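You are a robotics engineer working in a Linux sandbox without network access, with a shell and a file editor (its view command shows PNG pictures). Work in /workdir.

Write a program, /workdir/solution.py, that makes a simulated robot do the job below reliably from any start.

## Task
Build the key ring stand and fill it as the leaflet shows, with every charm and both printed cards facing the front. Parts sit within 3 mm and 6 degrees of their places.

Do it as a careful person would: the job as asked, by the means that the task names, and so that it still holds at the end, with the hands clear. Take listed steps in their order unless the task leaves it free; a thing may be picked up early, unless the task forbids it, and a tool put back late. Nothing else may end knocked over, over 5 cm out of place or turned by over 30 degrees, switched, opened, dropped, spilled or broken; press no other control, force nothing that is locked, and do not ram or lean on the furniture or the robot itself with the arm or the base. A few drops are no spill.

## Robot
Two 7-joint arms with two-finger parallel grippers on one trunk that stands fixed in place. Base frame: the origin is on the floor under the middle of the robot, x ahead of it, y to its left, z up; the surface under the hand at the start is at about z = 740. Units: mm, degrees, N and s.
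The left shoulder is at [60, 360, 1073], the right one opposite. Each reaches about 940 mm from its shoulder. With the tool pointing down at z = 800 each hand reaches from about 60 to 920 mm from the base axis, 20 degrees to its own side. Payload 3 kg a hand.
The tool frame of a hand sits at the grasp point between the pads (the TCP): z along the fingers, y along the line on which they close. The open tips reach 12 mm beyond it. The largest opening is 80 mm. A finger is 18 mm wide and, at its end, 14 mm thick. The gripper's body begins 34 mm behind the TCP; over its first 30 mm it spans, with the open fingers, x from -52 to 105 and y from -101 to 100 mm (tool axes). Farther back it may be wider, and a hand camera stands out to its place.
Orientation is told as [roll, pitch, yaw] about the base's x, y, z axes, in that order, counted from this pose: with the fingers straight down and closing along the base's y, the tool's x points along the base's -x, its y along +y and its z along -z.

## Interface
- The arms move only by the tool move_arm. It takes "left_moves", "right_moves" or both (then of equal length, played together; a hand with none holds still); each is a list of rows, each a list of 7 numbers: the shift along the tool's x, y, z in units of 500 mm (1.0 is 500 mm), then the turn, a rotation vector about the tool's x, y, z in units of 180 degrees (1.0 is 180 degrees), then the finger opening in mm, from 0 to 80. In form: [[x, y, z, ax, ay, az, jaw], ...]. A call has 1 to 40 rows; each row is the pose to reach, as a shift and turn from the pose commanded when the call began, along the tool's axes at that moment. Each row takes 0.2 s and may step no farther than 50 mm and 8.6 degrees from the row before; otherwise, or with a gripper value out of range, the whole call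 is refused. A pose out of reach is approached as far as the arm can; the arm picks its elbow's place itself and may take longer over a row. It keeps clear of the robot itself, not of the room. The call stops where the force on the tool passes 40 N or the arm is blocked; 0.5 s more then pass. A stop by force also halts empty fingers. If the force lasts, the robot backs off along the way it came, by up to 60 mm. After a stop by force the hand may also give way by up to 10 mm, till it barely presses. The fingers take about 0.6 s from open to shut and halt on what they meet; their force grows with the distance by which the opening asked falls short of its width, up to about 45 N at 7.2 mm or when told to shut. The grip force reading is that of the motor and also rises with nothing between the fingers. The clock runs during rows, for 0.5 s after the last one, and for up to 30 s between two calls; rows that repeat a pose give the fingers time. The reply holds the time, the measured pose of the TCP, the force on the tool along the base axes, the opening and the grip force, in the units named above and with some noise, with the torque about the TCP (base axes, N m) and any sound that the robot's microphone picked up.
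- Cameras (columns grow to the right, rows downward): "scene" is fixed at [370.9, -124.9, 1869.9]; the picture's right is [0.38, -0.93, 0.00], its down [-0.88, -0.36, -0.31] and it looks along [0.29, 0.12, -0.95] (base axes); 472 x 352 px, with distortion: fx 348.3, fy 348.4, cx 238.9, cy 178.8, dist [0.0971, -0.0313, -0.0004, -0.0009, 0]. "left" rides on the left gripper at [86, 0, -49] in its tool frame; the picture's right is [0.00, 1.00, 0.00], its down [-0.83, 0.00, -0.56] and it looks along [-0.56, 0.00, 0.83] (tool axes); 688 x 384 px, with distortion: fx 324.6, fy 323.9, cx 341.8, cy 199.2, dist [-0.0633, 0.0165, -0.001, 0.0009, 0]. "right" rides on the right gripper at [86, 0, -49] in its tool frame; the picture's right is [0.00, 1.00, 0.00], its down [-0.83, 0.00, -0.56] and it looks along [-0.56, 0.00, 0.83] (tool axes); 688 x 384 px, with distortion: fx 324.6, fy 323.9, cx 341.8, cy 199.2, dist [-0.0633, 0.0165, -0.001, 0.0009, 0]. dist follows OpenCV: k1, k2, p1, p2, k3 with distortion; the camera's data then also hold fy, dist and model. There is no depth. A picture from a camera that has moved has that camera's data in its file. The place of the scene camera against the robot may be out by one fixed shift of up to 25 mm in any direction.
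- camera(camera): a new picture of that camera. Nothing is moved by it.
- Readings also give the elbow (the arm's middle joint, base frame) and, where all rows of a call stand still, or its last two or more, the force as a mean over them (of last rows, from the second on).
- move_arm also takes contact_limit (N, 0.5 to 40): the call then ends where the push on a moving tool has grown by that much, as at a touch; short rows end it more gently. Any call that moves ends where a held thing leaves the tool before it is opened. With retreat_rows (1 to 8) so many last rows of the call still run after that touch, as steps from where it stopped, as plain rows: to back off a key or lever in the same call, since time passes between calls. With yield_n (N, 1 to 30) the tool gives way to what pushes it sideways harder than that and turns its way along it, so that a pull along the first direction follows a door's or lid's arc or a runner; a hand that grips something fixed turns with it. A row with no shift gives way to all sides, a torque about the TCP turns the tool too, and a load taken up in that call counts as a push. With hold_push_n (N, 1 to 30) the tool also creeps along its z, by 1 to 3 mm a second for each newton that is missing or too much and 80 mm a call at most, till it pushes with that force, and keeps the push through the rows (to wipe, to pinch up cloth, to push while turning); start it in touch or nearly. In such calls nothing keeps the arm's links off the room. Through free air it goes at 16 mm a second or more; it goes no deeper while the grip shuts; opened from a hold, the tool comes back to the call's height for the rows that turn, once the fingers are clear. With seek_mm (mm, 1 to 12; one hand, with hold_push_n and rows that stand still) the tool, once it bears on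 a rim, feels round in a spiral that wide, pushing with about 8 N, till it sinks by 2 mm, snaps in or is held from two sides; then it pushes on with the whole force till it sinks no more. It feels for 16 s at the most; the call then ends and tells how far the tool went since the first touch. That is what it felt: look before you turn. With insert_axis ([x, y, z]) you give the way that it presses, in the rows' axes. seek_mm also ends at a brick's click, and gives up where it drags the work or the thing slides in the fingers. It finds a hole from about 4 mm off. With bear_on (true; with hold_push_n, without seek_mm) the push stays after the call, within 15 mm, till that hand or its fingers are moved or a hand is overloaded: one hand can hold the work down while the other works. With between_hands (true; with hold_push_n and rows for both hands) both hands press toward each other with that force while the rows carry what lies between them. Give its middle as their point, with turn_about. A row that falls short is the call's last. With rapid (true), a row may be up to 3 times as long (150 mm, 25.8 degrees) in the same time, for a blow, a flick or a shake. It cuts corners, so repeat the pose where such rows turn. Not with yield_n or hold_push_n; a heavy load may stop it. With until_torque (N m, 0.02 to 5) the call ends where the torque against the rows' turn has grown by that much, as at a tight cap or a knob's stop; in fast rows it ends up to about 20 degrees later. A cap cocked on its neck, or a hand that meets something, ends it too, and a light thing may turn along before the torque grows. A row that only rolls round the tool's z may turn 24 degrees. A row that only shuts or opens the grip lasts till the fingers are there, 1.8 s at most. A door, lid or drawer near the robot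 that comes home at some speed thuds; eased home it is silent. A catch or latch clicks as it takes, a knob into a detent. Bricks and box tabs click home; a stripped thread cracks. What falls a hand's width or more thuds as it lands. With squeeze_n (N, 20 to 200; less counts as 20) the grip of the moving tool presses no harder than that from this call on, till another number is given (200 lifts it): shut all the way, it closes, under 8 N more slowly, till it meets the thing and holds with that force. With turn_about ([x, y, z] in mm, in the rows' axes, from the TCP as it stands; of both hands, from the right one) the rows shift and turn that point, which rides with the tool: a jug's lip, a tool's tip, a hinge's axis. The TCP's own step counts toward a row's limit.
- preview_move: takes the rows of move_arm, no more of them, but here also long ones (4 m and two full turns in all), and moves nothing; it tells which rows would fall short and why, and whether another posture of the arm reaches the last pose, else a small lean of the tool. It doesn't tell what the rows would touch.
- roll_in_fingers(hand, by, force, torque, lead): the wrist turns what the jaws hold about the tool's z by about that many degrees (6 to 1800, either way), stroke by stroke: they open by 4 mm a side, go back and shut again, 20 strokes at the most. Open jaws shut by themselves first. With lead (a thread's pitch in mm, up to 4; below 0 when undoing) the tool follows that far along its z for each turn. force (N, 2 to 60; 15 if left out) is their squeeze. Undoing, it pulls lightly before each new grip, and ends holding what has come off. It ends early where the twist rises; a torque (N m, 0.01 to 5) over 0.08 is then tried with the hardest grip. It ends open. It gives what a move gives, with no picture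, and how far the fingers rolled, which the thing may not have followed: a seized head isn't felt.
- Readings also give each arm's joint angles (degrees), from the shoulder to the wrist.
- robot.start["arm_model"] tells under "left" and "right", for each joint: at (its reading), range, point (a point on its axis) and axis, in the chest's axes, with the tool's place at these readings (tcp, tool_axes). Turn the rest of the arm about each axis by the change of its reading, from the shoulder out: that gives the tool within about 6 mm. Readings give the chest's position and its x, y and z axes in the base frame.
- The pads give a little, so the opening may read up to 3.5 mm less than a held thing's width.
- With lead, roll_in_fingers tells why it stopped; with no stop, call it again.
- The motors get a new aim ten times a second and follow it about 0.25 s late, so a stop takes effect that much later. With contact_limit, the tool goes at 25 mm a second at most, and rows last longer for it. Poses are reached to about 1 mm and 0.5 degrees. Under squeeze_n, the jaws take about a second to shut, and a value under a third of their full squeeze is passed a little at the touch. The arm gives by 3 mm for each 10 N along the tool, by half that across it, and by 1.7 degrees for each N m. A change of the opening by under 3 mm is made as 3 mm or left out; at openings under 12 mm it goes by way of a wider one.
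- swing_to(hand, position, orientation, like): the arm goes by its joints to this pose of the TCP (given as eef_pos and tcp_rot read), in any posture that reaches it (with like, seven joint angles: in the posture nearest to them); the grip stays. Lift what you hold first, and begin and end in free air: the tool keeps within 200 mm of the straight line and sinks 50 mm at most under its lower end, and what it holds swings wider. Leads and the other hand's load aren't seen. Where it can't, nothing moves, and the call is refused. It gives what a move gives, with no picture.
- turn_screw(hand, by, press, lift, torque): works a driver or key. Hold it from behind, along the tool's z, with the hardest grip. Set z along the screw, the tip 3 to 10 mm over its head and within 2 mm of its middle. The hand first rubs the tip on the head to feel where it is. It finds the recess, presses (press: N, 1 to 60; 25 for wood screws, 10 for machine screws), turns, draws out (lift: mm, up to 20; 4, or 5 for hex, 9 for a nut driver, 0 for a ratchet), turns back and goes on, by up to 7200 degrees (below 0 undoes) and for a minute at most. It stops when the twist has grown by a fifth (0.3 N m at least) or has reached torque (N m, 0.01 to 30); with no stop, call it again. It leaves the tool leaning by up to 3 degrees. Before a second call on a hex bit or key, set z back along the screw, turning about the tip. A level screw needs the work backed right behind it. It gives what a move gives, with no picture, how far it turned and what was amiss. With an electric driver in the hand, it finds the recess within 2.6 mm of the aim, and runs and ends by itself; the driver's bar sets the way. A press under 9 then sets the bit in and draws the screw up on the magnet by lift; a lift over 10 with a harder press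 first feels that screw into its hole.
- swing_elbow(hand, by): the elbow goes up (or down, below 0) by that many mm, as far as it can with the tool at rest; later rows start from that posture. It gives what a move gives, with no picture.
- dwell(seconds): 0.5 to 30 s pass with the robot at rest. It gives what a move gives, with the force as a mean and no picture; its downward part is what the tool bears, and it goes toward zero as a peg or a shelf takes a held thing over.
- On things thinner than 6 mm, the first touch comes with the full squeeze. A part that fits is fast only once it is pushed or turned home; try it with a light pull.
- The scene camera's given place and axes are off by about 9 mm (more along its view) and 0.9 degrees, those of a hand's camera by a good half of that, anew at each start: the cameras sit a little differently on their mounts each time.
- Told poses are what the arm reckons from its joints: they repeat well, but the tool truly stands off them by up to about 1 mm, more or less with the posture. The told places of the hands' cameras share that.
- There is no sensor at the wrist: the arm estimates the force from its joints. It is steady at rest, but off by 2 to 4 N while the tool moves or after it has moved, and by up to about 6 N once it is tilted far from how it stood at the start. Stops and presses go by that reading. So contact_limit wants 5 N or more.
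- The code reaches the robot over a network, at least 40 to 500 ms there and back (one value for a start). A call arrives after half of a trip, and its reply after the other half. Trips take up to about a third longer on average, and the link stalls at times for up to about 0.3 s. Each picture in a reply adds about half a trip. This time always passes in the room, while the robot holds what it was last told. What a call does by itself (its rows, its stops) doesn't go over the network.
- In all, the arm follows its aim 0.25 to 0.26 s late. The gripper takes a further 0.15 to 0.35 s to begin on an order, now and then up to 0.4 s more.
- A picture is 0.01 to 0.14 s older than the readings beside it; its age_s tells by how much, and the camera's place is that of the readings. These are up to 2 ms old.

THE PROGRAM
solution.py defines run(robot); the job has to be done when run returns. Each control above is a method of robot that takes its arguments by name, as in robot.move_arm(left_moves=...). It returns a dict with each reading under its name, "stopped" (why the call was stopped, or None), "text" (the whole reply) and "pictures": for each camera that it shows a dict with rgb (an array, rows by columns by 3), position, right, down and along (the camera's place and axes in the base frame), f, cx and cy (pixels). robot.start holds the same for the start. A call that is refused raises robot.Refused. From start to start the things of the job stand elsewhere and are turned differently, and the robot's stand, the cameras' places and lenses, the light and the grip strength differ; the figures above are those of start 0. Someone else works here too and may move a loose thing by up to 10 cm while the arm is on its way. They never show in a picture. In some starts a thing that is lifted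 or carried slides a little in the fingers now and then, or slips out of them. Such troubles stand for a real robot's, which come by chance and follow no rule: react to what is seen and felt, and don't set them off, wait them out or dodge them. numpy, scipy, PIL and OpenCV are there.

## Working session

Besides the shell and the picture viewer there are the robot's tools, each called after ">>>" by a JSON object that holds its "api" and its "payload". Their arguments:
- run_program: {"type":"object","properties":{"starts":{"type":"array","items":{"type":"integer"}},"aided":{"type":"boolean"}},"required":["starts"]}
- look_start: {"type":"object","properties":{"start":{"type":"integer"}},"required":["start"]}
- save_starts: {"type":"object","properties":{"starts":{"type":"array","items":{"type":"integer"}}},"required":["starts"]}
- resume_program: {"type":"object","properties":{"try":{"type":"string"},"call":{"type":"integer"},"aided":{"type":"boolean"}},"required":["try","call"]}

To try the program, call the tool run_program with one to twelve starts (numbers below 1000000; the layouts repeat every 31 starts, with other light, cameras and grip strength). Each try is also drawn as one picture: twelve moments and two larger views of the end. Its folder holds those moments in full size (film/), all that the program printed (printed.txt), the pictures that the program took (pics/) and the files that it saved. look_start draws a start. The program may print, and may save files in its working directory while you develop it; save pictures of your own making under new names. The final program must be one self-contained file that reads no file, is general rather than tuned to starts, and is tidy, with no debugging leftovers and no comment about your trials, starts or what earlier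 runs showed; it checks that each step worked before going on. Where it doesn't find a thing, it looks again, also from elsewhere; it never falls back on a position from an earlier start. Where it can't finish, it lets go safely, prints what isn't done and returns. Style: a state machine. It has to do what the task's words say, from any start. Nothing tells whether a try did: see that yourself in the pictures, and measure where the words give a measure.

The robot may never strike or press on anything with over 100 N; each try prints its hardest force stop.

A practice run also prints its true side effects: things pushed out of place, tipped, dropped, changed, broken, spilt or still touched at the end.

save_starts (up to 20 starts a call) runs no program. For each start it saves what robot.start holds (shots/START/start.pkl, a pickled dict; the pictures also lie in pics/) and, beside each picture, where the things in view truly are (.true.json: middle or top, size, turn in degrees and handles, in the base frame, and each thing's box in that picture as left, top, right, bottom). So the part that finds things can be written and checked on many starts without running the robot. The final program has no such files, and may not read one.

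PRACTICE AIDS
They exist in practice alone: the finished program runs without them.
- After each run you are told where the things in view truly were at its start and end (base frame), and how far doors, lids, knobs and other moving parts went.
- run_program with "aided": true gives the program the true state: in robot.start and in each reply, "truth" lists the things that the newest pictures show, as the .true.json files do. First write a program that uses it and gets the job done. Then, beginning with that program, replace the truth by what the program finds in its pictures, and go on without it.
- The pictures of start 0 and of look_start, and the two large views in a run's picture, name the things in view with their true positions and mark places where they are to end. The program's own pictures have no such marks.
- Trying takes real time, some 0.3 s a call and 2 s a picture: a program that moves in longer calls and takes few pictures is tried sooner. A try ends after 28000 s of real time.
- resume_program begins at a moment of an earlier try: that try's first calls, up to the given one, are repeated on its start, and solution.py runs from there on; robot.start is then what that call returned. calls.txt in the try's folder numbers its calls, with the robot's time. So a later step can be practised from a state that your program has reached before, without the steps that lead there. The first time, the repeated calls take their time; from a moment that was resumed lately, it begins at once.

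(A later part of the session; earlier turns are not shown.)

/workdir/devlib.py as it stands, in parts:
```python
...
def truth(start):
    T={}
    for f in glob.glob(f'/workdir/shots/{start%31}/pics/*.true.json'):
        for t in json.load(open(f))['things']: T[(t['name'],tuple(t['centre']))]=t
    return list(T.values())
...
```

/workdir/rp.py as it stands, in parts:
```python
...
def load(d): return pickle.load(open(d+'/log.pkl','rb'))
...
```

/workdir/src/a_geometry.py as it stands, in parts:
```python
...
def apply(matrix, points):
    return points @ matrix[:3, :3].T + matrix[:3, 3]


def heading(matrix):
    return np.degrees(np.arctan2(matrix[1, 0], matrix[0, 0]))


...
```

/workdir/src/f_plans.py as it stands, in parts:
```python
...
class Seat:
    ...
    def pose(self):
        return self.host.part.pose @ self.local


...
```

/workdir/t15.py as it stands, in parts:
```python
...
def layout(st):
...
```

```bash
cd /workdir && cat dev_tail.py t6.py devlib.py; sed -n 1,60p runs/019_start8/printed.txt
```

```text
# ================= development wrapper =================
import pickle as _pickle, base64 as _b64, time as _time, traceback as _tb
np.set_printoptions(precision=2, suppress=True, linewidth=200)
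_SHAPES = {k: v for k, v in globals().items() if isinstance(v, Shape)}
class _Logged:
    def __init__(s, robot, start):
        s.robot, s.start, s.log, s.t, s.last = robot, start, [('start', None, start)], 0, 'left'
        s.Refused = robot.Refused
    def err(s, a, r):
        arm = getattr(s.job, a); T = tool(*r[a + '_eef_pos'], *r[a + '_tcp_rot'])
        return np.r_[(T - arm.aim)[:3, 3], to_vector(T @ inv(arm.aim))[3:]].round(1)
    def __getattr__(s, name):
        def call(**k):
            r = getattr(s.robot, name)(**k); s.log.append((name, k, r)); s.t = r.get('time', s.t)
            if name != 'camera':
                side = [a for a in ('left', 'right') if a + '_moves' in k] or [k.get('hand', 'left')]
                if name == 'dwell': side = [s.last]
                s.last = side[-1]
                a = side[0]; rows = k.get(a + '_moves', [])
                snd = [l for l in r['text'].split('\n') if 'sound' in l.lower() or 'reach' in l.lower()]
                print(f"    #{len(s.log)-1+_OFFSET} {s.t:.0f}s {name[:4]} {''.join(x[0] for x in side)} n{len(rows)}", np.array(r[a + '_eef_pos']), 'e', s.err(a, r), 'F', np.array(r[a + '_wrist_force']).round(1),
                      'gap', r[a + '_finger_gap'], r[a + '_grasp_force'], r['stopped'] or '', *snd)
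            else:
                print(f"    #{len(s.log)-1+_OFFSET} cam {k['camera']}")
            return r
        return call
def _snapshot(job):
    def ref(c):
        if c is None: return None
        for a in job.arms:
            if c is a.grasp: return a.side
        return job.parts.index(c)
    simple = {k: v for k, v in vars(job).items() if isinstance(v, (int, float, bool, str, np.ndarray, type(None)))}
    return dict(parts=[(p.name, [k for k, v in _SHAPES.items() if v is p.shape][0], p.local, ref(p.carrier), p.lean) for p in job.parts],
                seats=[ref(s.part) for s in job.seats], simple=simple,
                arms=[{k: v for k, v in vars(a).items() if isinstance(v, (int, float, np.ndarray))} for a in job.arms])
def _restore(job, snap):
    job.parts = [Part(n, _SHAPES[s], np.eye(4)) for n, s, *_ in snap['parts']]
    for p, (n, s, local, c, lean) in zip(job.parts, snap['parts']):
        p.local, p.lean, p.carrier = local, lean, None if c is None else job.parts[c]
    vars(job).update(snap['simple'])
    job.base = job.parts[0]; job.rack = [p for p in job.parts if p.shape is RACK][0]
    job.stages = leaflet(job.base); job.seats = sum(job.stages, [])
    for s, k in zip(job.seats, snap['seats']): s.part = None if k is None else job.parts[k]
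    for a, d in zip(job.arms, snap['arms']): vars(a).update(d)
_fit, _support = fit, support
def fit(pictures, parts, doubts, *a, **k):
    before = {p: p.pose for p in doubts}
    r = _fit(pictures, parts, doubts, *a, **k)
    if _VERBOSE[0]:
        for p in doubts: print('      fit', p.name, to_vector(inv(before[p]) @ p.pose))
    return r
def support(pictures, parts, wanted, *a, **k):
    r = _support(pictures, parts, wanted, *a, **k)
    if _VERBOSE[0]: print('      support', wanted[0].name, np.round(r, 2))
    return r
_VERBOSE = [False]; _OFFSET = 0; _RESUME = None; _STOP_AFTER = None; _HOOK = None
#CONFIG
def run(robot):
    global _OFFSET
    snaps = {}
    res = _pickle.loads(_b64.b64decode(_RESUME)) if _RESUME else None
    R = _Logged(robot, res['start'] if res else robot.start)
    job = R.job = Job(R)
    if res:
        _restore(job, res['snap']); _OFFSET = res['call']
    count = [0]
    for st in State:
        def wrap(name, f):
            def g():
                if name == 'survey' and res and not snaps:
                    return State.CHOOSE
                _VERBOSE[0] = name != 'survey'
                if name == 'choose':
                    try: snaps[len(R.log) - 1 + _OFFSET] = _snapshot(job)
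                    except Exception as e: print('no snapshot', e)
                    count[0] += 1
                    if _STOP_AFTER and count[0] > _STOP_AFTER: return None
                print(f"  [{name}]")
                r = f()
                if name == 'choose' and r is State.TAKE:
                    p = job.plan
                    print(f"PLAN @{len(R.log)-1+_OFFSET}", p.arm.side, p.part.name, '->', p.seat.label if p.seat else 'drag',
                          np.round([*p.grip[:3, 3], *Rotation.from_matrix((p.grip @ DOWNWARD)[:3, :3]).as_euler('xyz', degrees=True)[1:]]))
                return r
            return g
        setattr(job, st.value, wrap(st.value, getattr(job, st.value)))
    if _HOOK: _HOOK(job, R)
    try:
        job.run()
    except Exception:
        print(_tb.format_exc())
    finally:
        if getattr(robot, 'replay', False) is not True:
            _pickle.dump(dict(log=R.log, snaps=snaps, offset=_OFFSET, resumed=res), open('log.pkl', 'wb'))
        print('END', R.t)
    return job
# dry run of survey (logged pictures) and of all plans, with perfect execution
from devlib import *
import devlib
class Replay:
    def __init__(s,log): s.start=log[0];s.log=log[1:]
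    def camera(s,camera): return s.log.pop(0)
    def move_arm(s,**k): r=dict(s.start);r['left_finger_gap']=r['right_finger_gap']=12;return r
def _look(arm):
    d=arm.robot.camera(camera=arm.side)['pictures'][arm.side]
    arm.pose=told_pose(d)@inv(pose(86,0,-49,-34.22,0,90));return Picture(d,arm)
Arm.look=_look
def dry(job,verbose=True):
    worst=[]
    for arm in job.arms: arm.aim=arm.pose=arm.rest;arm.gap=14
    n=0
    while True:
        t0=time.time()
        try:
            if job.choose() is not State.TAKE: break
        except Trouble as e: print('  TROUBLE',e);explain(job);break
        p=job.plan;arm=p.arm;n+=1
        def go(goal,gap):
            legs=plan_route(arm,job.parts,goal,gap);path=arm.path(*legs)
            held=[q for q in job.parts if q.rides_on(arm)];load=[(inv(arm.pose)@q.pose,q.shape.bulk) for q in held]
            r=room(obstacles(job.parts,arm),path,gap,load).min();m=min(arm.margin(x) for x in path);top=max(x[2,3] for x in path)
            arm.aim=arm.pose=goal;worst.append((r,m));return '[n%d top%.0f r%.0f m%.0f]'%(len(path),top,r,m)
        for o in job.arms:
            if o is not arm: o.aim=o.pose=o.rest
        a=go(backed_off(p.taking,30),p.opening)
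        g=np.round([*p.grip[:3,3],*Rotation.from_matrix((p.grip@DOWNWARD)[:3,:3]).as_euler('xyz',degrees=True)[1:]])
        if p.drag:
            c=p.part.root;hold=inv(c.pose)@p.taking
            cl=Solids([(w,c.shape.boxes) for w in p.drag]).clearances(Solids([(q.pose,q.shape.bulk) for q in job.parts if not q.rides_on(c)])).min()
            c.local=p.drag[-1];arm.aim=arm.pose=backed_off(c.pose@hold,30)
            print('  drag',arm.side,c.name,g,a,len(p.drag),'to',c.pose[:2,3],round(heading(c.pose)),'clear %.0f'%cl,'%.1fs'%(time.time()-t0))
        else:
            arm.aim=arm.pose=raised(p.taking,22);p.part.put(inv(p.grip),arm.grasp)
            b=go(raised(p.seat.pose@p.grip,p.seat.depth+HOVER),p.handling.thickness)
            arm.aim=arm.pose=backed_off(raised(p.seat.pose@p.grip,p.seat.drop),30)
            p.part.put(p.seat.local,p.seat.host.part,CARD_LEAN if p.part.shape is KEY_RING else 0)
            if any(p.seat is d for d in job.due()): p.seat.part=p.part
            if verbose: print('  ',arm.side,p.part.name,'->',p.seat.label,g,a,b,'%.1fs'%(time.time()-t0))
        if n>40: break
    print('  ops',n,'worst room/margin',np.min(worst,0))
def explain(job,seat=None):
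    seat=seat or job.due()[0]
    for part in job.offered_for(seat):
        h=HANDLING[part.shape];solids=obstacles(job.parts,part)
        for arm,turn,(grip,cost) in itertools.product(job.arms,h.turns,h.grips):
            plan=Plan(arm,part,grip,h.openings[-1],turn,seat)
            taking, seated = plan.taking, raised(seat.pose @ grip, seat.drop)
            opened = [taking, backed_off(taking, 15), backed_off(taking, 30), seated, backed_off(seated, 15)]
            closed = [raised(taking, SEAT_DEPTH + HOVER), raised(seated, seat.depth + HOVER)]
            m=np.array([arm.margin(t) for t in opened+closed]);r=np.r_[room(solids,opened,h.openings[-1]),room(solids,closed,h.thickness)]
            g=np.round([*grip[:3,3],*Rotation.from_matrix((grip@DOWNWARD)[:3,:3]).as_euler('xyz',degrees=True)[1:]])
            if m.min()>-20 and r.min()>-19:
                print(arm.side[0],part.pose[:2,3].round(),turn,g,m.round(),r.round(1))
                k=r.argmin();T=(opened+closed)[k];gap=h.openings[-1] if k<5 else h.thickness
                for i,b in enumerate(hand_boxes(gap)):
                    for q in job.parts:
                        if q is part: continue
                        for j,c in enumerate(q.shape.bulk):
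                            v=Solids([(T,[b])]).clearances(Solids([(q.pose,[c])]))[0]
                            if v<3: print('     pose',k,'handbox',i,q.name,j,q.pose[:3,3].round(),round(v,1))
if __name__=='__main__':
  for st in map(int,sys.argv[1:]):
    job=Job(Replay(pickle.load(open(f'runs/011_start{st}/log.pkl','rb'))));t0=time.time();job.survey()
    print(st,'%.1fs'%(time.time()-t0),[p.name[0] for p in job.parts if p.shape is KEY_RING],[to_vector(p.pose)[[0,1,2,5]].round(1).tolist() for p in job.parts if p.carrier is None])
    dry(job,len(sys.argv)==2)
import pickle,glob,json,time,sys,re
import numpy as np,cv2
np.set_printoptions(precision=2,suppress=True,linewidth=170)
for _f in sorted(glob.glob('/workdir/src/[a-y]_*.py')): exec(compile(open(_f).read(),_f,'exec'))
class FakeArm:
    def __init__(s,side,st,gap=12):
        s.side=side;s.calibration=np.eye(4);s.gap=gap
        s.mount=inv(tool(*st[side+'_eef_pos'],*st[side+'_tcp_rot']))@told_pose(st['pictures'][side])
def loadlog(path,skip=0):
    log=pickle.load(open(path,'rb'));A={s:FakeArm(s,log[0]) for s in('left','right')}
    return [Picture(r['pictures'][s],A[s]) for r in log[skip:] for s in A if s in r.get('pictures',{})],A
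def overlay(p,parts,s=2,only=None,crop=None):
    im=cv2.resize(p.rgb.clip(0,255).astype(np.uint8),None,fx=s,fy=s,interpolation=cv2.INTER_CUBIC);occ=p.occluders(parts)
    off=np.arange(-3,3.1,.5)
    for part in only or parts:
        e=Edges(p,part,occ);st=e.strength(off);m,w=nearest_peaks(st,off,np.zeros(len(st)),1.)
        for q,ok in zip(e.pixels,(abs(m)<1)&(w>.15)):
            cv2.circle(im,tuple(np.round(((q+.5)*s-.5)*16).astype(int).tolist()),12,(0,255,0) if ok else (255,0,255),-1,cv2.LINE_AA,4)
    if crop: im=im[int(crop[1]*s):int(crop[3]*s),int(crop[0]*s):int(crop[2]*s)]
    return im
def save(n,im): cv2.imwrite(n,np.ascontiguousarray(im[:,:,::-1]) if im.ndim==3 else im)
def tile(ims,c=2):
    ims=list(ims)+[ims[0]*0]*(-len(ims)%c)
    return np.vstack([np.hstack(ims[i:i+c]) for i in range(0,len(ims),c)])
def truth(start):
    T={}
    for f in glob.glob(f'/workdir/shots/{start%31}/pics/*.true.json'):
        for t in json.load(open(f))['things']: T[(t['name'],tuple(t['centre']))]=t
    return list(T.values())
def ortho(p,frame,w,h,s=2):
    g=np.stack(np.meshgrid(np.arange(-w*s,w*s)/s,np.arange(-h*s,h*s)/s,indexing='xy'),-1);g=np.concatenate([g,0*g[...,:1]],-1)
    px,ok=p.project(apply(frame,g));return (sample(p.rgb,px,cv2.INTER_CUBIC)*ok[...,None]).clip(0,255).astype(np.uint8)
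def calibrated(st,run='011'):
    P,A=loadlog(f'runs/{run}_start{st}/log.pkl',1)
    t=[t for t in truth(st) if 'stand base' in t['name']][0]
    for side in A:
        base=Part('base',BASE,pose(t['centre'][0],t['centre'][1],DECK_Z,yaw=t['yaw']+90))
        Q=[p for p in P if p.arm.side==side]
        for k in (1,0): fit(Q,[base],{base:[4,4,.3,.05,.05,1.5]},[4,4,8,.5,.5,.5],search=k)
    return P,A,base
def gridded(im,w,h,s,step=10):
    im=im.copy()
    for k in range(-30,31):
        u=int((k*step+w)*s);v=int((k*step+h)*s)
        if 0<=u<im.shape[1]: im[:6,u]=(0,255,255);im[::4,u]=(0,255,255) if k%5==0 else im[::4,u]
        if 0<=v<im.shape[0]: im[v,:6]=(0,255,255);im[v,::4]=(0,255,255) if k%5==0 else im[v,::4]
    return im
  [survey]
    #1 2s move lr n6 [ 539.8  244.8 1040.4] e [-0.2 -0.2  0.4  0.   0.2  0. ] F [ 0.2 -0.3 -0.7] gap 14.3 0.0 
    #2 3s dwel r n0 [ 540.2 -294.8 1039.6] e [ 0.2  0.2 -0.4  0.1 -0.1  0.2] F [-1.   2.3 -1.2] gap 14.3 0.0 
    #3 cam left
    #4 4s dwel r n0 [ 540.2 -294.8 1039.6] e [ 0.2  0.2 -0.4  0.1 -0.1  0.2] F [-1.   2.3 -1.1] gap 14.3 0.0 
    #5 cam right
    #6 6s move lr n9 [ 690.3  150.  1009.8] e [ 0.3  0.  -0.2  0.1  0.2  0.1] F [ 0.1 -1.  -0.6] gap 14.3 0.1 
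    #7 8s dwel r n0 [ 689.8 -199.3 1010.2] e [-0.2  0.7  0.2  0.   0.   0.3] F [-0.9  0.1  0.5] gap 14.3 0.0 
    #8 cam left
    #9 9s dwel r n0 [ 689.9 -199.3 1010.1] e [-0.1  0.7  0.1  0.   0.   0.3] F [-0.8 -0.1  0.4] gap 14.3 0.1 
    #10 cam right
    #11 12s move lr n11 [ 689.4  149.9 1010.3] e [-0.6 -0.1  0.3  0.2 -0.2  0.2] F [ 0.4 -0.7  0.6] gap 14.3 0.2 
    #12 13s dwel r n0 [ 690.  -199.3 1010.1] e [ 0.   0.7  0.1 -0.2  0.  -0.1] F [-0.6  0.3 -0.8] gap 14.3 0.0 
    #13 cam left
    #14 14s dwel r n0 [ 690.  -199.3 1010.1] e [ 0.   0.7  0.1 -0.2  0.  -0.1] F [-0.5  0.4 -0.9] gap 14.3 0.2 
    #15 cam right
    #16 17s move lr n11 [ 689.5  150.7 1009.6] e [-0.5  0.7 -0.4  0.1  0.1  0. ] F [ 1.5 -1.2 -1. ] gap 14.3 0.1 
    #17 18s dwel r n0 [ 689.9 -199.4 1010.1] e [-0.1  0.6  0.1  0.2  0.   0.1] F [-0.3  0.7 -1. ] gap 14.3 0.0 
    #18 cam left
    #19 19s dwel r n0 [ 689.9 -199.4 1010.1] e [-0.1  0.6  0.1  0.2  0.   0.1] F [-0.4  0.7 -1. ] gap 14.3 0.1 
    #20 cam right
    #21 22s move lr n11 [ 690.3  149.9 1010.3] e [ 0.3 -0.1  0.3 -0.1 -0.  -0.1] F [1.8 0.2 0.3] gap 14.3 0.1 
    #22 23s dwel r n0 [ 689.6 -199.3 1010.1] e [-0.4  0.7  0.1 -0.1 -0.2 -0.2] F [-0.4  0.4 -0.5] gap 14.3 0.0 
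    #23 cam left
    #24 24s dwel r n0 [ 689.6 -199.3 1010.1] e [-0.4  0.7  0.1 -0.1 -0.2 -0.2] F [-0.4  0.5 -0.5] gap 14.3 0.0 
    #25 cam right
  [choose]
PLAN @25 right side -> right side [-2.  0. 40.  0.  0.]
  [take]
    #26 36s move l n21 [ 439.9  345.  1059.7] e [-0.1  0.  -0.3  0.   0.   0. ] F [ 0.8 -0.4  0.4] gap 14.3 0.0 
    #27 42s move r n22 [ 842.3 -279.4  839.2] e [-0.5  0.7  0.  -0.2  0.2 -0.1] F [-1.4  0.4  0.2] gap 24.5 0.1 
    #28 42s dwel r n0 [ 842.3 -279.3  839.3] e [-0.5  0.8  0.1 -0.2  0.1  0. ] F [-0.9  0.3  0.2] gap 24.5 0.1 
    #29 cam right
      fit parts holder [-0.12 -0.15 -0.06 -0.07 -0.02 -0.04]
      support parts holder 0.94
      fit side [ 0.06 -0.12  0.15 -0.21 -0.22 -0.06]
      support side 0.92
      fit side [ 0.18 -0.19  0.33 -0.36 -0.56 -0.07]
      support side 0.94
    #30 44s move r n5 [ 842.7 -280.1  809. ] e [-0.1  0.1  0.   0.1  0.2  0.1] F [-1.2  1.2  0. ] gap 24.5 0.0 
    #31 46s move r n1 [ 842.5 -279.9  809. ] e [-0.3  0.3  0.  -0.1 -0.1  0.1] F [0.5 1.7 0. ] gap 8.4 42.4 
    #32 47s move r n4 [ 842.8 -279.7  831.1] e [ 0.   0.5  0.1 -0.  -0.1  0.1] F [-0.5 -0.1 -1. ] gap 8.4 41.7 
  [set_in]
    #33 49s move r n7 [ 710.6 -175.2  831.1] e [0.3 0.3 0.4 0.  0.1 0.4] F [-1.1  0.9  0.4] gap 8.4 42.3 
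    #34 50s dwel r n0 [ 710.6 -175.4  830.6] e [ 0.3  0.1 -0.1  0.   0.1  0.4] F [-0.6  0.6  0.1] gap 8.4 42.3 
    #35 cam right
      fit base [-0.17 -0.23 -0.26  0.12 -0.18 -0.06]
      support base 1.0
      fit grasp [ 0.61  0.11 -0.15  0.02  0.03 -0.03]
      support side 0.89
      fit grasp [ 1.06  0.15 -1.    0.03 -0.52 -0.04]
      support side 0.9
    #36 51s move r n1 [ 710.2 -175.8  823.8] e [-0.   0.2  0.9  0.1 -0.2 -0. ] F [0.  0.4 0.8] gap 8.4 42.0 
    #37 53s move r n5 [ 710.9 -175.6  815.5] e [ 0.5  0.5  0.6  0.1 -0.2 -0. ] F [-0.7  0.4  0.9] gap 8.4 41.9 
    #38 54s move r n5 [ 711.1 -175.6  808.9] e [ 0.7  0.5  3.   0.  -0.1 -0. ] F [-2.9 -1.   7.4] gap 8.4 42.1 
    #39 55s move r n1 [ 710.9 -175.5  809.1] e [ 0.5  0.6  0.5  0.  -0.3 -0. ] F [ 1.7 -1.3  2.2] gap 8.4 41.8 
    #40 56s move r n1 [ 710.8 -175.4  809. ] e [ 0.4  0.7  0.4  0.  -0.3 -0. ] F [-1.1 -0.5  1.5] gap 24.5 0.0 
    #41 57s move r n3 [ 710.6 -175.8  838.6] e [ 0.3  0.3  0.   0.  -0.3 -0. ] F [-0.9 -0.4  0.6] gap 24.5 0.1 
  [check]
    #42 58s dwel r n0 [ 710.6 -175.9  838.6] e [ 0.3  0.2  0.   0.  -0.3 -0. ] F [-0.8 -0.3  0.6] gap 24.5 0.0 
```

```bash
cd /workdir && cat > t16.py <<'E'
import pickle,sys,numpy as np
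np.set_printoptions(precision=0,suppress=True,linewidth=200)
d=sys.argv[1];side=sys.argv[2];L=pickle.load(open(d+'/log.pkl','rb'));off=L['offset']
last=None
for i,(n,k,r) in enumerate(L['log']):
    if n=='camera' or n=='dwell': continue
    q=np.array(r[side+'_joint angles'])
    if last is None or np.abs(q-last).max()>15:
        print(i+off,round(r['time']),n[:5],np.array(r[side+'_eef_pos']),np.array(r[side+'_tcp_rot']),'q',q,'el',np.array(r[side+'_elbow']),r.get('stopped') or '')
        last=q
E
python t16.py runs/019_start8 left | head -80; python t16.py runs/019_start8 right
```

```text
0 0 start [ 504.  253. 1040.] [0. 0. 0.] q [  6. -14.   8. 138.   2.  55.  12.] el [  65.  349. 1399.] 
6 6 move_ [ 690.  150. 1010.] [ 0.  0. 50.] q [12. 24.  7. 96. -4. 61. 71.] el [ 254.  308. 1330.] 
11 12 move_ [ 689.  150. 1010.] [  0.  -0. -20.] q [ 4. 24. 17. 96. -8. 61.  3.] el [ 258.  322. 1330.] 
16 17 move_ [ 690.  151. 1010.] [ -0.   0. -90.] q [ -4.  25.  26.  96. -12.  62. -64.] el [ 264.  338. 1327.] 
21 22 move_ [ 690.  150. 1010.] [   0.    0. -160.] q [ -12.   28.   37.   95.  -18.   63. -131.] el [ 272.  356. 1322.] 
26 36 move_ [ 440.  345. 1060.] [0. 0. 0.] q [-29. -33.  30. 149.  18.  62. -12.] el [ -19.  269. 1377.] 
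142 205 move_ [640. 187. 853.] [  0.   0. -90.] q [-17.  33.  35. 114. -28.  41. -55.] el [ 293.  382. 1301.] 
152 220 move_ [831. 294. 840.] [-0. 15. 89.] q [-2. 58.  6. 63. 12. 59. 85.] el [ 372.  361. 1169.] 
158 230 move_ [ 752.  -33. 1008.] [ 0. 15. 88.] q [ 21.  49.   9.  56.   7.  69. 113.] el [ 327.  241. 1218.] 
169 247 move_ [829. 147. 832.] [  0.  -0. -91.] q [  5.  70.  24.  45. -24.  68. -68.] el [ 379.  300. 1111.] 
175 258 move_ [581. -35. 822.] [ -0.   0. -92.] q [ 11.  42.  29. 102. -28.  43. -38.] el [ 314.  270. 1258.] 
186 270 move_ [606. 251. 854.] [  0.  -0. -91.] q [-18.  24.  28. 125. -20.  34. -66.] el [ 258.  382. 1332.] 
192 278 move_ [624.  35. 883.] [  0.   0. -92.] q [  1.  36.  33. 103. -25.  48. -46.] el [ 300.  313. 1289.] 
220 313 move_ [606. 315. 852.] [  0.   0. -90.] q [-26.  23.  29. 128. -21.  33. -71.] el [ 249.  406. 1335.] 
226 323 move_ [621. -80. 882.] [  0.   0. -92.] q [ 12.  47.  34.  85. -29.  57. -38.] el [ 322.  258. 1239.] 
237 336 move_ [606. 186. 852.] [  0.   0. -90.] q [-17.  28.  34. 122. -26.  37. -55.] el [ 274.  376. 1320.] 
243 345 move_ [ 619. -136.  883.] [  0.   0. -92.] q [ 19.  53.  34.  73. -30.  62. -36.] el [ 324.  222. 1206.] 
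254 359 move_ [ 439.  345. 1061.] [-0. -0. -0.] q [-21. -31.  22. 149.  13.  61.  -9.] el [ -22.  296. 1383.] 
290 416 move_ [756. 238. 853.] [  0.   0. -91.] q [-11.  46.  26.  88. -24.  51. -68.] el [ 341.  378. 1239.] 
296 426 move_ [ 667. -149.  910.] [  0.  -0. -92.] q [ 27.  62.  27.  49. -24.  73. -44.] el [ 322.  184. 1156.] 
307 440 move_ [ 439.  344. 1060.] [-0.  0.  0.] q [-15. -30.  16. 149.  10.  60.  -5.] el [ -22.  314. 1386.] 
326 472 move_ [680. 239. 854.] [  0.   0. -91.] q [ -7.  33.  20. 108. -16.  41. -70.] el [ 298.  363. 1296.] 
332 482 move_ [ 666. -147.  908.] [  0.   0. -92.] q [ 29.  61.  22.  50. -20.  72. -45.] el [ 318.  181. 1161.] 
343 497 move_ [ 439.  345. 1060.] [-0.  0. -0.] q [ -7. -29.   9. 149.   5.  60.  -2.] el [ -22.  337. 1388.] 
362 524 move_ [753. 110. 855.] [  0.  -0. -90.] q [  7.  50.  17.  78. -16.  54. -63.] el [ 347.  300. 1218.] 
368 534 move_ [ 666. -149.  911.] [  0.   0. -92.] q [ 31.  60.  19.  50. -18.  72. -46.] el [ 315.  177. 1162.] 
379 548 move_ [680. 326. 853.] [  0.  -0. -90.] q [-12.  31.  15. 111. -12.  39. -80.] el [ 289.  385. 1305.] 
385 557 move_ [671.  45. 912.] [  1.  -0. -92.] q [ 10.  36.  21.  94. -15.  52. -56.] el [ 298.  290. 1285.] 
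396 574 move_ [675.  89. 886.] [-0. 70. 88.] q [-14.  43.  28. 102.  68.  56.  44.] el [ 331.  386. 1254.] 
413 600 move_ [756. 196. 853.] [  0.  -0. -90.] q [  1.  45.  16.  86. -14.  51. -70.] el [ 340.  334. 1240.] 
430 625 move_ [675.  88. 886.] [-0. 70. 88.] q [-12.  43.  27. 102.  69.  57.  45.] el [ 331.  382. 1254.] 
447 651 move_ [680. 197. 854.] [  0.  -0. -91.] q [ -2.  34.  18. 106. -14.  42. -67.] el [ 301.  343. 1293.] 
453 659 move_ [720.  44. 940.] [  1.  -0. -92.] q [ 11.  42.  20.  79. -15.  61. -58.] el [ 318.  282. 1257.] 
464 673 move_ [757. 324. 854.] [  0.  -0. -91.] q [-10.  42.  15.  91. -13.  48. -80.] el [ 331.  384. 1254.] 
470 682 move_ [673.  45. 910.] [  0.   0. -92.] q [ 10.  36.  20.  93. -15.  53. -56.] el [ 300.  288. 1282.] 
481 696 move_ [499. -46. 999.] [  0. -25.  -2.] q [ 38.   7.   7. 126. -35.  32.  70.] el [ 149.  278. 1376.] 
484 701 move_ [ 439.  345. 1060.] [-0. -0.  0.] q [ 22. -31. -19. 149. -11.  60.  11.] el [ -18.  420. 1384.] 
0 0 start [ 502. -133. 1034.] [ 0.  0. -0.] q [ 22.  -6.   5. 132.   1.  55.  27.] el [ 102. -335. 1396.] 
1 2 move_ [ 540. -295. 1041.] [ 0. -0.  0.] q [ 13.  -9.  -5. 133.  -1.  55.   8.] el [  94. -360. 1398.] 
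6 6 move_ [ 690. -200. 1010.] [ -0.   0. -50.] q [ 17.  21.  -3. 100.   1.  60.  63.] el [ 242. -309. 1339.] 
11 12 move_ [ 690. -199. 1010.] [-0.  0. 20.] q [  9.  21.   6. 100.  -2.  60.  -4.] el [ 245. -321. 1339.] 
16 17 move_ [ 690. -200. 1010.] [ 0. -0. 90.] q [  1.  21.  15. 100.  -6.  60. -72.] el [ 249. -335. 1339.] 
21 22 move_ [ 690. -199. 1010.] [  0.   0. 160.] q [  -7.   22.   24.  100.  -11.   60. -139.] el [ 252. -350. 1337.] 
27 42 move_ [ 842. -279.  839.] [-0.  0. -0.] q [ 9. 63. -5. 54.  5. 64.  4.] el [ 376. -319. 1144.] 
33 49 move_ [ 711. -175.  831.] [ 0.  0. -6.] q [22. 40. -7. 97.  7. 43. 18.] el [ 311. -269. 1261.] 
55 74 move_ [ 820. -430.  967.] [-0.  0.  0.] q [  1.  47. -10.  64.   8.  70.  -8.] el [ 347. -370. 1229.] 
61 84 move_ [750. -78. 959.] [-0.  0. 88.] q [ 17.  43.   7.  72.  -5.  65. -63.] el [ 319. -268. 1250.] 
72 99 move_ [ 843. -350.  839.] [0. 0. 0.] q [ 5. 62. -8. 56.  8. 63. -2.] el [ 377. -343. 1150.] 
78 110 move_ [671.  33. 831.] [ 0. -0. -2.] q [35. 48. -3. 82.  3. 50. 33.] el [ 300. -195. 1221.] 
89 123 move_ [ 614. -379.  798.] [-1.  0. 80.] q [ -4.  28.   2. 126.  -3.  26. -80.] el [ 281. -374. 1313.] 
95 133 move_ [622. -49. 819.] [ 0. -0. 88.] q [ 18.  37.  11. 106. -11.  38. -52.] el [ 297. -265. 1277.] 
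106 150 move_ [ 679. -271.  797.] [  2.  -0. -90.] q [ 22.  37. -14. 111.  14.  32.  89.] el [ 304. -283. 1276.] 
112 163 move_ [ 667. -155.  848.] [ 0. -0. 88.] q [ 14.  33.   5. 107.  -4.  40. -66.] el [ 292. -296. 1293.] 
123 176 move_ [ 736. -479.  797.] [-2.  0. 90.] q [ -12.   45.    2.   95.   -2.   39. -100.] el [ 335. -414. 1240.] 
129 186 move_ [ 715. -156.  875.] [ 0.  0. 89.] q [ 11.  38.   7.  94.  -6.  49. -68.] el [ 310. -300. 1274.] 
141 202 move_ [ 440. -345. 1060.] [ 0.  0. -0.] q [  2. -29.  -0. 149.  -0.  60.   2.] el [ -21. -364. 1389.] 
255 364 move_ [679. 111. 853.] [-1.  0. 90.] q [ 29.  59.  14.  61. -14.  62. -46.] el [ 323. -192. 1168.] 
261 373 move_ [ 667. -146.  910.] [ 0.  0. 88.] q [  7.  28.  14. 105.  -9.  48. -63.] el [ 275. -315. 1315.] 
272 391 move_ [ 666. -192.  885.] [  0.  70. -91.] q [-15.  37.  17. 108.  71.  66.  40.] el [ 312. -403. 1277.] 
289 413 move_ [ 440. -345. 1060.] [-0. -0. -0.] q [-12. -30.  13. 149.   8.  60.  -4.] el [ -22. -324. 1387.] 
308 445 move_ [ 666. -191.  886.] [ -1.  70. -92.] q [-12.  36.  14. 108.  73.  67.  40.] el [ 311. -393. 1279.] 
325 469 move_ [ 440. -345. 1060.] [ 0. -0.  0.] q [ -9. -30.  10. 149.   6.  60.  -3.] el [ -23. -333. 1388.] 
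344 500 move_ [ 666. -146.  918.] [-0.  0. 88.] q [  3.  27.  18. 106. -11.  48. -61.] el [ 272. -322. 1318.] 
361 521 move_ [ 439. -345. 1060.] [ 0. -0.  0.] q [ -9. -30.  11. 149.   6.  60.  -3.] el [ -23. -331. 1388.] 
```

```bash
cd /workdir && python t16.py runs/019_start15 left | head -50; python t16.py runs/019_start26 left | head -40
```

```text
0 0 start [ 488.  356. 1086.] [ 0. -0.  0.] q [  1. -22.  -0. 139.  -0.  62.   1.] el [  21.  361. 1397.] 
6 7 move_ [ 690.  150. 1010.] [ 0.  0. 50.] q [12. 24.  7. 96. -3. 61. 70.] el [ 254.  307. 1330.] 
11 13 move_ [ 690.  150. 1010.] [  0.   0. -20.] q [ 5. 24. 16. 96. -8. 62.  3.] el [ 259.  321. 1329.] 
16 19 move_ [ 690.  151. 1010.] [  0.   0. -90.] q [ -4.  25.  26.  96. -12.  62. -64.] el [ 264.  337. 1327.] 
21 25 move_ [ 690.  150. 1010.] [   0.    0. -160.] q [ -12.   28.   36.   95.  -18.   63. -131.] el [ 271.  355. 1322.] 
26 40 move_ [ 440.  345. 1060.] [ 0. -0.  0.] q [-28. -33.  28. 149.  17.  62. -12.] el [ -21.  274. 1377.] 
45 70 move_ [576. -19. 839.] [ -0.   0. -88.] q [  1.  42.  39. 105. -36.  46. -30.] el [ 319.  305. 1264.] 
50 77 move_ [590. -60. 810.] [ -0.   0. -69.] q [ 10.  49.  33.  95. -34.  47. -11.] el [ 331.  266. 1230.] 
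65 96 move_ [ 440.  345. 1060.] [-0. -0. -0.] q [-21. -31.  22. 149.  13.  61.  -9.] el [ -22.  296. 1383.] 
70 104 move_ [ 619.  -30. 1029.] [ 0.  0. -0.] q [  2.  32.  42.  88. -22.  68.  47.] el [ 278.  297. 1309.] 
73 107 move_ [ 652.  269. 1030.] [-0. -0. -0.] q [-28.  13.  39. 111. -10.  59.  15.] el [ 204.  378. 1365.] 
76 113 move_ [597. -76. 839.] [ -0.   0. -66.] q [  6.  51.  40.  91. -38.  53.  -6.] el [ 337.  275. 1225.] 
81 120 move_ [607. -88. 810.] [  0.   0. -47.] q [ 11.  55.  36.  86. -37.  52.  12.] el [ 341.  255. 1201.] 
86 127 move_ [ 440.  344. 1060.] [-0.  0.  0.] q [-29. -33.  29. 149.  18.  62. -13.] el [ -19.  269. 1377.] 
91 135 move_ [ 620.  -30. 1030.] [-0.  0.  0.] q [ -3.  35.  49.  88. -27.  70.  50.] el [ 289.  311. 1301.] 
94 139 move_ [ 653.  270. 1030.] [-0.  0.  0.] q [-40.  17.  52. 110. -15.  60.  19.] el [ 211.  400. 1360.] 
97 145 move_ [605. -87. 839.] [ -0.   0. -57.] q [  5.  55.  45.  86. -44.  57.   5.] el [ 347.  278. 1205.] 
102 152 move_ [616. -96. 809.] [ -0.   0. -39.] q [  9.  59.  41.  81. -42.  56.  22.] el [ 351.  258. 1182.] 
107 159 move_ [ 440.  345. 1060.] [ 0. -0. -0.] q [-38. -36.  37. 149.  24.  64. -17.] el [ -17.  238. 1366.] 
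112 168 move_ [ 620.  -29. 1031.] [ 0. -0.  0.] q [ -7.  38.  55.  88. -32.  71.  53.] el [ 297.  321. 1295.] 
115 172 move_ [ 653.  270. 1031.] [ 0. -0.  0.] q [-48.  22.  62. 110. -22.  62.  23.] el [ 215.  424. 1353.] 
118 179 move_ [614. -95. 840.] [ -0.   0. -48.] q [  4.  59.  49.  82. -47.  60.  14.] el [ 354.  277. 1188.] 
123 186 move_ [ 626. -103.  809.] [  0.   0. -30.] q [  8.  63.  44.  77. -46.  59.  31.] el [ 356.  258. 1165.] 
128 193 move_ [ 483.  236. 1005.] [ 0. -0. -8.] q [-99.  29. 117. 142. -32.  56.  33.] el [ 114.  492. 1367.] stopped in row 11 (left hand): the arm was blocked (forearm on something outside); the commanded pose is now the measured one
129 196 move_ [ 629. -102.  843.] [ -0.  -0. -29.] q [  8.  59.  45.  78. -44.  61.  30.] el [ 351.  261. 1184.] 
132 199 move_ [ 621.  -28. 1033.] [-0. -0.  0.] q [ -6.  36.  52.  88. -30.  70.  52.] el [ 291.  317. 1299.] 
135 203 move_ [ 628. -102.  842.] [ -0.  -0. -39.] q [  7.  60.  46.  77. -45.  61.  21.] el [ 352.  263. 1181.] 
140 210 move_ [ 642. -109.  813.] [ -0.  -0. -20.] q [ 12.  64.  42.  71. -43.  60.  38.] el [ 354.  244. 1157.] 
145 217 move_ [ 439.  345. 1060.] [-0. -0.  0.] q [-40. -38.  39. 148.  26.  65. -19.] el [ -15.  228. 1362.] 
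150 225 move_ [ 621.  -28. 1032.] [-0. -0.  0.] q [-101.  -40.  121.   88.   35.   72.   16.] el [ 175.  143. 1288.] 
153 229 move_ [ 652.  271. 1032.] [-0. -0.  0.] q [-110.  -26.  111.  110.   28.   64.  -10.] el [ 188.  230. 1344.] 
156 235 move_ [ 642. -105.  842.] [ -0.  -0. -30.] q [-114.  -60.  139.   73.   41.   61.   -9.] el [ 234.  104. 1178.] 
161 242 move_ [ 678. -118.  812.] [-0. -0. -4.] q [-120.  -72.  137.   55.   45.   66.   18.] el [ 269.  113. 1115.] 
166 249 move_ [ 439.  346. 1059.] [-0. -0.  0.] q [-42. -39.  41. 148.  27.  66. -20.] el [ -13.  220. 1359.] 
171 256 move_ [ 635.  -32. 1033.] [-0.  0.  0.] q [-104.  -43.  121.   83.   37.   75.   15.] el [ 187.  138. 1276.] 
174 261 move_ [ 652.  271. 1031.] [-0. -0.  0.] q [-109.  -27.  109.  109.   29.   64.  -11.] el [ 188.  224. 1341.] 
177 268 move_ [ 678. -116.  842.] [ -1.  -0. -14.] q [-120.  -68.  136.   58.   44.   68.    8.] el [ 265.  113. 1135.] 
198 294 move_ [ 438.  346. 1060.] [-0. -0.  0.] q [-44. -40.  42. 148.  28.  66. -21.] el [ -13.  212. 1355.] 
294 448 move_ [814. 342. 843.] [  1.  -0. -90.] q [-26.  62.  42.  70. -41.  62. -71.] el [ 361.  443. 1169.] 
300 458 move_ [ 749.   18. 1014.] [  0.  -0. -91.] q [  3.  55.  47.  55. -37.  82. -52.] el [ 348.  286. 1207.] 
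372 579 move_ [ 439.  346. 1060.] [-0. -0.  0.] q [-42. -38.  40. 148.  27.  65. -20.] el [ -14.  222. 1359.] 
0 0 start [ 447.  294. 1028.] [ 0. -0. -0.] q [  5. -24.   5. 150.   3.  54.   8.] el [   4.  357. 1395.] 
1 2 move_ [ 540.  245. 1040.] [ 0. -0. -0.] q [  5.  -7.   8. 132.   1.  55.  12.] el [ 100.  345. 1397.] 
6 8 move_ [ 690.  151. 1010.] [ 0.  0. 50.] q [12. 24.  8. 96. -3. 61. 71.] el [ 254.  308. 1330.] 
11 14 move_ [ 690.  150. 1010.] [  0.   0. -20.] q [ 4. 24. 17. 96. -8. 61.  3.] el [ 259.  322. 1329.] 
16 20 move_ [ 690.  150. 1010.] [ -0.   0. -90.] q [ -4.  26.  26.  96. -13.  62. -64.] el [ 265.  338. 1326.] 
21 27 move_ [ 690.  150. 1010.] [  -0.    0. -160.] q [ -12.   28.   37.   95.  -18.   63. -130.] el [ 272.  356. 1321.] 
26 43 move_ [ 440.  345. 1060.] [ 0. -0.  0.] q [-29. -33.  30. 149.  18.  62. -12.] el [ -19.  269. 1377.] 
45 88 move_ [663.  61. 838.] [   0.   -0. -164.] q [  -2.   44.   32.   97.  -30.   48. -120.] el [ 332.  324. 1250.] 
50 95 move_ [621.  40. 810.] [  -0.    0. -144.] q [  4.  42.  28. 103. -29.  41. -97.] el [ 324.  304. 1257.] 
51 97 move_ [594.   9. 810.] [  -0.    0. -116.] q [ 11.  40.  23. 105. -24.  40. -68.] el [ 310.  277. 1266.] 
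52 99 move_ [582. -28. 809.] [ -1.   1. -89.] q [ 19.  41.  19. 102. -18.  42. -41.] el [ 303.  247. 1260.] 
57 108 move_ [ 625.  -33. 1030.] [-0.  0.  0.] q [29. 27.  7. 87. -3. 66. 37.] el [ 244.  246. 1317.] 
60 114 move_ [584. -29. 840.] [   0.   -0. -105.] q [ 16.  38.  22. 103. -20.  42. -56.] el [ 295.  258. 1275.] 
65 121 move_ [579. -67. 810.] [ -1.   1. -80.] q [ 25.  44.  16.  96. -16.  44. -31.] el [ 299.  223. 1248.] 
70 129 move_ [ 615.  -51. 1030.] [-0. -0.  0.] q [32. 27.  5. 87. -3. 66. 38.] el [ 240.  238. 1317.] 
73 135 move_ [582. -65. 839.] [  0.   0. -96.] q [ 22.  40.  19.  98. -18.  45. -46.] el [ 295.  235. 1263.] 
79 145 move_ [605. -96. 809.] [  0.   0. -55.] q [ 31.  49.  10.  86. -11.  47.  -9.] el [ 300.  196. 1221.] 
80 147 move_ [ 634. -122.  809.] [  0.   0. -28.] q [36. 56.  5. 72. -6. 53. 15.] el [ 303.  172. 1183.] 
81 149 move_ [ 673. -132.  809.] [ 0.  0. -1.] q [38. 66.  1. 53. -1. 62. 38.] el [ 312.  160. 1127.] 
82 151 move_ [663. -93. 810.] [-0.  0. -0.] q [36. 56.  1. 70. -0. 53. 37.] el [ 308.  177. 1180.] 
97 171 move_ [ 444.  343. 1059.] [-0. -0.  0.] q [ 16. -29. -13. 149.  -7.  60.   8.] el [ -14.  400. 1389.] 
193 328 move_ [819. 339. 843.] [ -0.   0. -90.] q [  6.  54.  -6.  69.   6.  57. -91.] el [ 364.  339. 1190.] 
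202 342 move_ [ 748.    9. 1010.] [  0.   0. -91.] q [ 29.  49.  -3.  54.   2.  77. -65.] el [ 318.  224. 1220.] 
216 362 move_ [828. 181. 801.] [  0.  -0. -89.] q [ 15.  67.  -4.  51.   5.  61. -78.] el [ 373.  281. 1119.] 
219 370 move_ [579.  -7. 822.] [  0.  -0. -91.] q [ 36.  35.  -0. 108.   1.  37. -56.] el [ 263.  215. 1284.] 
230 384 move_ [601. 295. 853.] [  0.  -0. -89.] q [ 14.  20.  -7. 128.   5.  32. -86.] el [ 241.  325. 1343.] 
237 394 move_ [680. 230. 854.] [  0.   0. -89.] q [ 16.  31.  -4. 109.   4.  40. -79.] el [ 286.  301. 1301.] 
244 405 move_ [752. 361. 853.] [  1.  -0. -89.] q [  4.  40.  -4.  94.   4.  46. -91.] el [ 326.  349. 1262.] 
251 416 move_ [603. 304. 852.] [  0.  -0. -89.] q [  8.  20.  -2. 128.   2.  31. -84.] el [ 243.  337. 1342.] 
257 426 move_ [622.  87. 882.] [ -0.   0. -91.] q [ 23.  27.   3. 110.  -2.  43. -64.] el [ 258.  271. 1317.] 
275 452 move_ [679. 359. 854.] [  0.  -0. -89.] q [  0.  29.  -0. 112.   0.  38. -89.] el [ 286.  359. 1309.] 
282 463 move_ [758. 232. 854.] [  0.   0. -89.] q [  9.  43.   2.  88.  -2.  49. -77.] el [ 332.  316. 1249.] 
289 475 move_ [ 445.  343. 1059.] [ 0. -0.  0.] q [  6. -28.  -4. 149.  -2.  59.   4.] el [ -16.  373. 1390.] 
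309 510 move_ [604. 358. 853.] [  0.  -0. -89.] q [  7.  20.  -7. 129.   5.  32. -93.] el [ 243.  347. 1343.] 
316 522 move_ [ 444.  344. 1060.] [-0. -0.  0.] q [  6. -28.  -4. 149.  -2.  59.   4.] el [ -17.  374. 1390.] 
```

```bash
cd /workdir && cat > t17.py <<'E'
from t15 import *
for st in range(31):
    job=layout(st);b=job.base.pose;edge=job.rack.pose[0,3]-157.5
    c=apply(b,np.array([[sx*102,sy*125,0] for sx in(-1,1) for sy in(-1,1)]))
    t=[t for t in truth(st) if 'stand base' in t['name']][0]
    print(st,'rel x %.0f y %.0f yaw %.0f z %s'%(b[0,3]-edge,b[1,3]-job.rack.pose[1,3]+270,heading(b),t['centre'][2]),'corners',np.sort(c[:,0]-edge).round())
print([t for t in truth(19) if 'base' in t['name'] or 'board' in t['name']])
E
python t17.py; ls runs/019_start8 runs/019_start8/pics | head -20; ls runs/019_start8/pics | tail -3
```

```text
0 rel x 166 y -22 yaw 171 z 759.0 corners [ 46.  85. 247. 286.]
1 rel x 190 y -30 yaw 0 z 759.0 corners [ 88.  88. 292. 292.]
2 rel x 190 y -30 yaw 0 z 759.0 corners [ 88.  88. 292. 292.]
3 rel x 118 y -22 yaw 83 z 759.0 corners [-18.   6. 230. 254.]
4 rel x 101 y -52 yaw -91 z 759.0 corners [-26. -22. 224. 228.]
5 rel x 172 y -34 yaw 104 z 759.0 corners [ 26.  75. 269. 318.]
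6 rel x 188 y -63 yaw 1 z 759.0 corners [ 84.  88. 288. 292.]
7 rel x 156 y -18 yaw -74 z 759.0 corners [  8.  64. 248. 304.]
8 rel x 128 y -41 yaw -7 z 759.0 corners [ 12.  42. 214. 244.]
9 rel x 190 y -30 yaw 0 z 759.0 corners [ 88.  88. 292. 292.]
10 rel x 190 y -30 yaw 0 z 759.0 corners [ 88.  88. 292. 292.]
11 rel x 160 y -56 yaw 95 z 759.0 corners [ 27.  44. 276. 293.]
12 rel x 183 y -9 yaw 99 z 759.0 corners [ 44.  75. 291. 322.]
13 rel x 173 y -51 yaw -97 z 759.0 corners [ 37.  61. 285. 309.]
14 rel x 177 y -40 yaw -79 z 759.0 corners [ 35.  74. 280. 319.]
15 rel x 115 y -18 yaw -88 z 759.0 corners [-13.  -6. 236. 243.]
16 rel x 190 y -30 yaw 0 z 759.0 corners [ 88.  88. 292. 292.]
17 rel x 190 y -30 yaw 0 z 759.0 corners [ 88.  88. 292. 292.]
18 rel x 146 y -36 yaw -13 z 759.0 corners [ 18.  75. 217. 274.]
19 rel x 90 y -12 yaw 90 z 758.0 corners [-35. -35. 215. 215.]
20 rel x 162 y -9 yaw 178 z 759.0 corners [ 56.  64. 260. 268.]
21 rel x 169 y -34 yaw 174 z 759.0 corners [ 54.  81. 257. 284.]
22 rel x 142 y -3 yaw 76 z 759.0 corners [ -4.  45. 239. 288.]
23 rel x 187 y -56 yaw -95 z 759.0 corners [ 54.  71. 303. 320.]
24 rel x 190 y -30 yaw 0 z 759.0 corners [ 88.  88. 292. 292.]
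25 rel x 134 y -55 yaw 177 z 759.0 corners [ 26.  39. 229. 242.]
26 rel x 140 y -22 yaw -164 z 759.0 corners [  7.  76. 204. 273.]
27 rel x 190 y -30 yaw 0 z 759.0 corners [ 88.  88. 292. 292.]
28 rel x 190 y -25 yaw 0 z 759.0 corners [ 88.  88. 292. 292.]
29 rel x 190 y -30 yaw 0 z 759.0 corners [ 88.  88. 292. 292.]
30 rel x 190 y -30 yaw 0 z 759.0 corners [ 88.  88. 292. 292.]
[{'name': 'key ring stand base', 'centre': [635.0, -62.0, 758.0], 'size': [250.0, 204.0, 20.0], 'yaw': 0.0, 'tilt': 1, 'foot_top_z': [747.0, 769.0], 'box': [-16, 41, 161, 258]}]
runs/019_start8:
calls.txt
film
film.png
log.pkl
pics
printed.txt
solution.py

runs/019_start8/pics:
000_left.json
000_left.png
000_right.json
000_right.png
000_scene.json
000_scene.png
003_left.json
003_left.png
005_right.json
005_right.png
528_left.png
531_left.json
531_left.png
```

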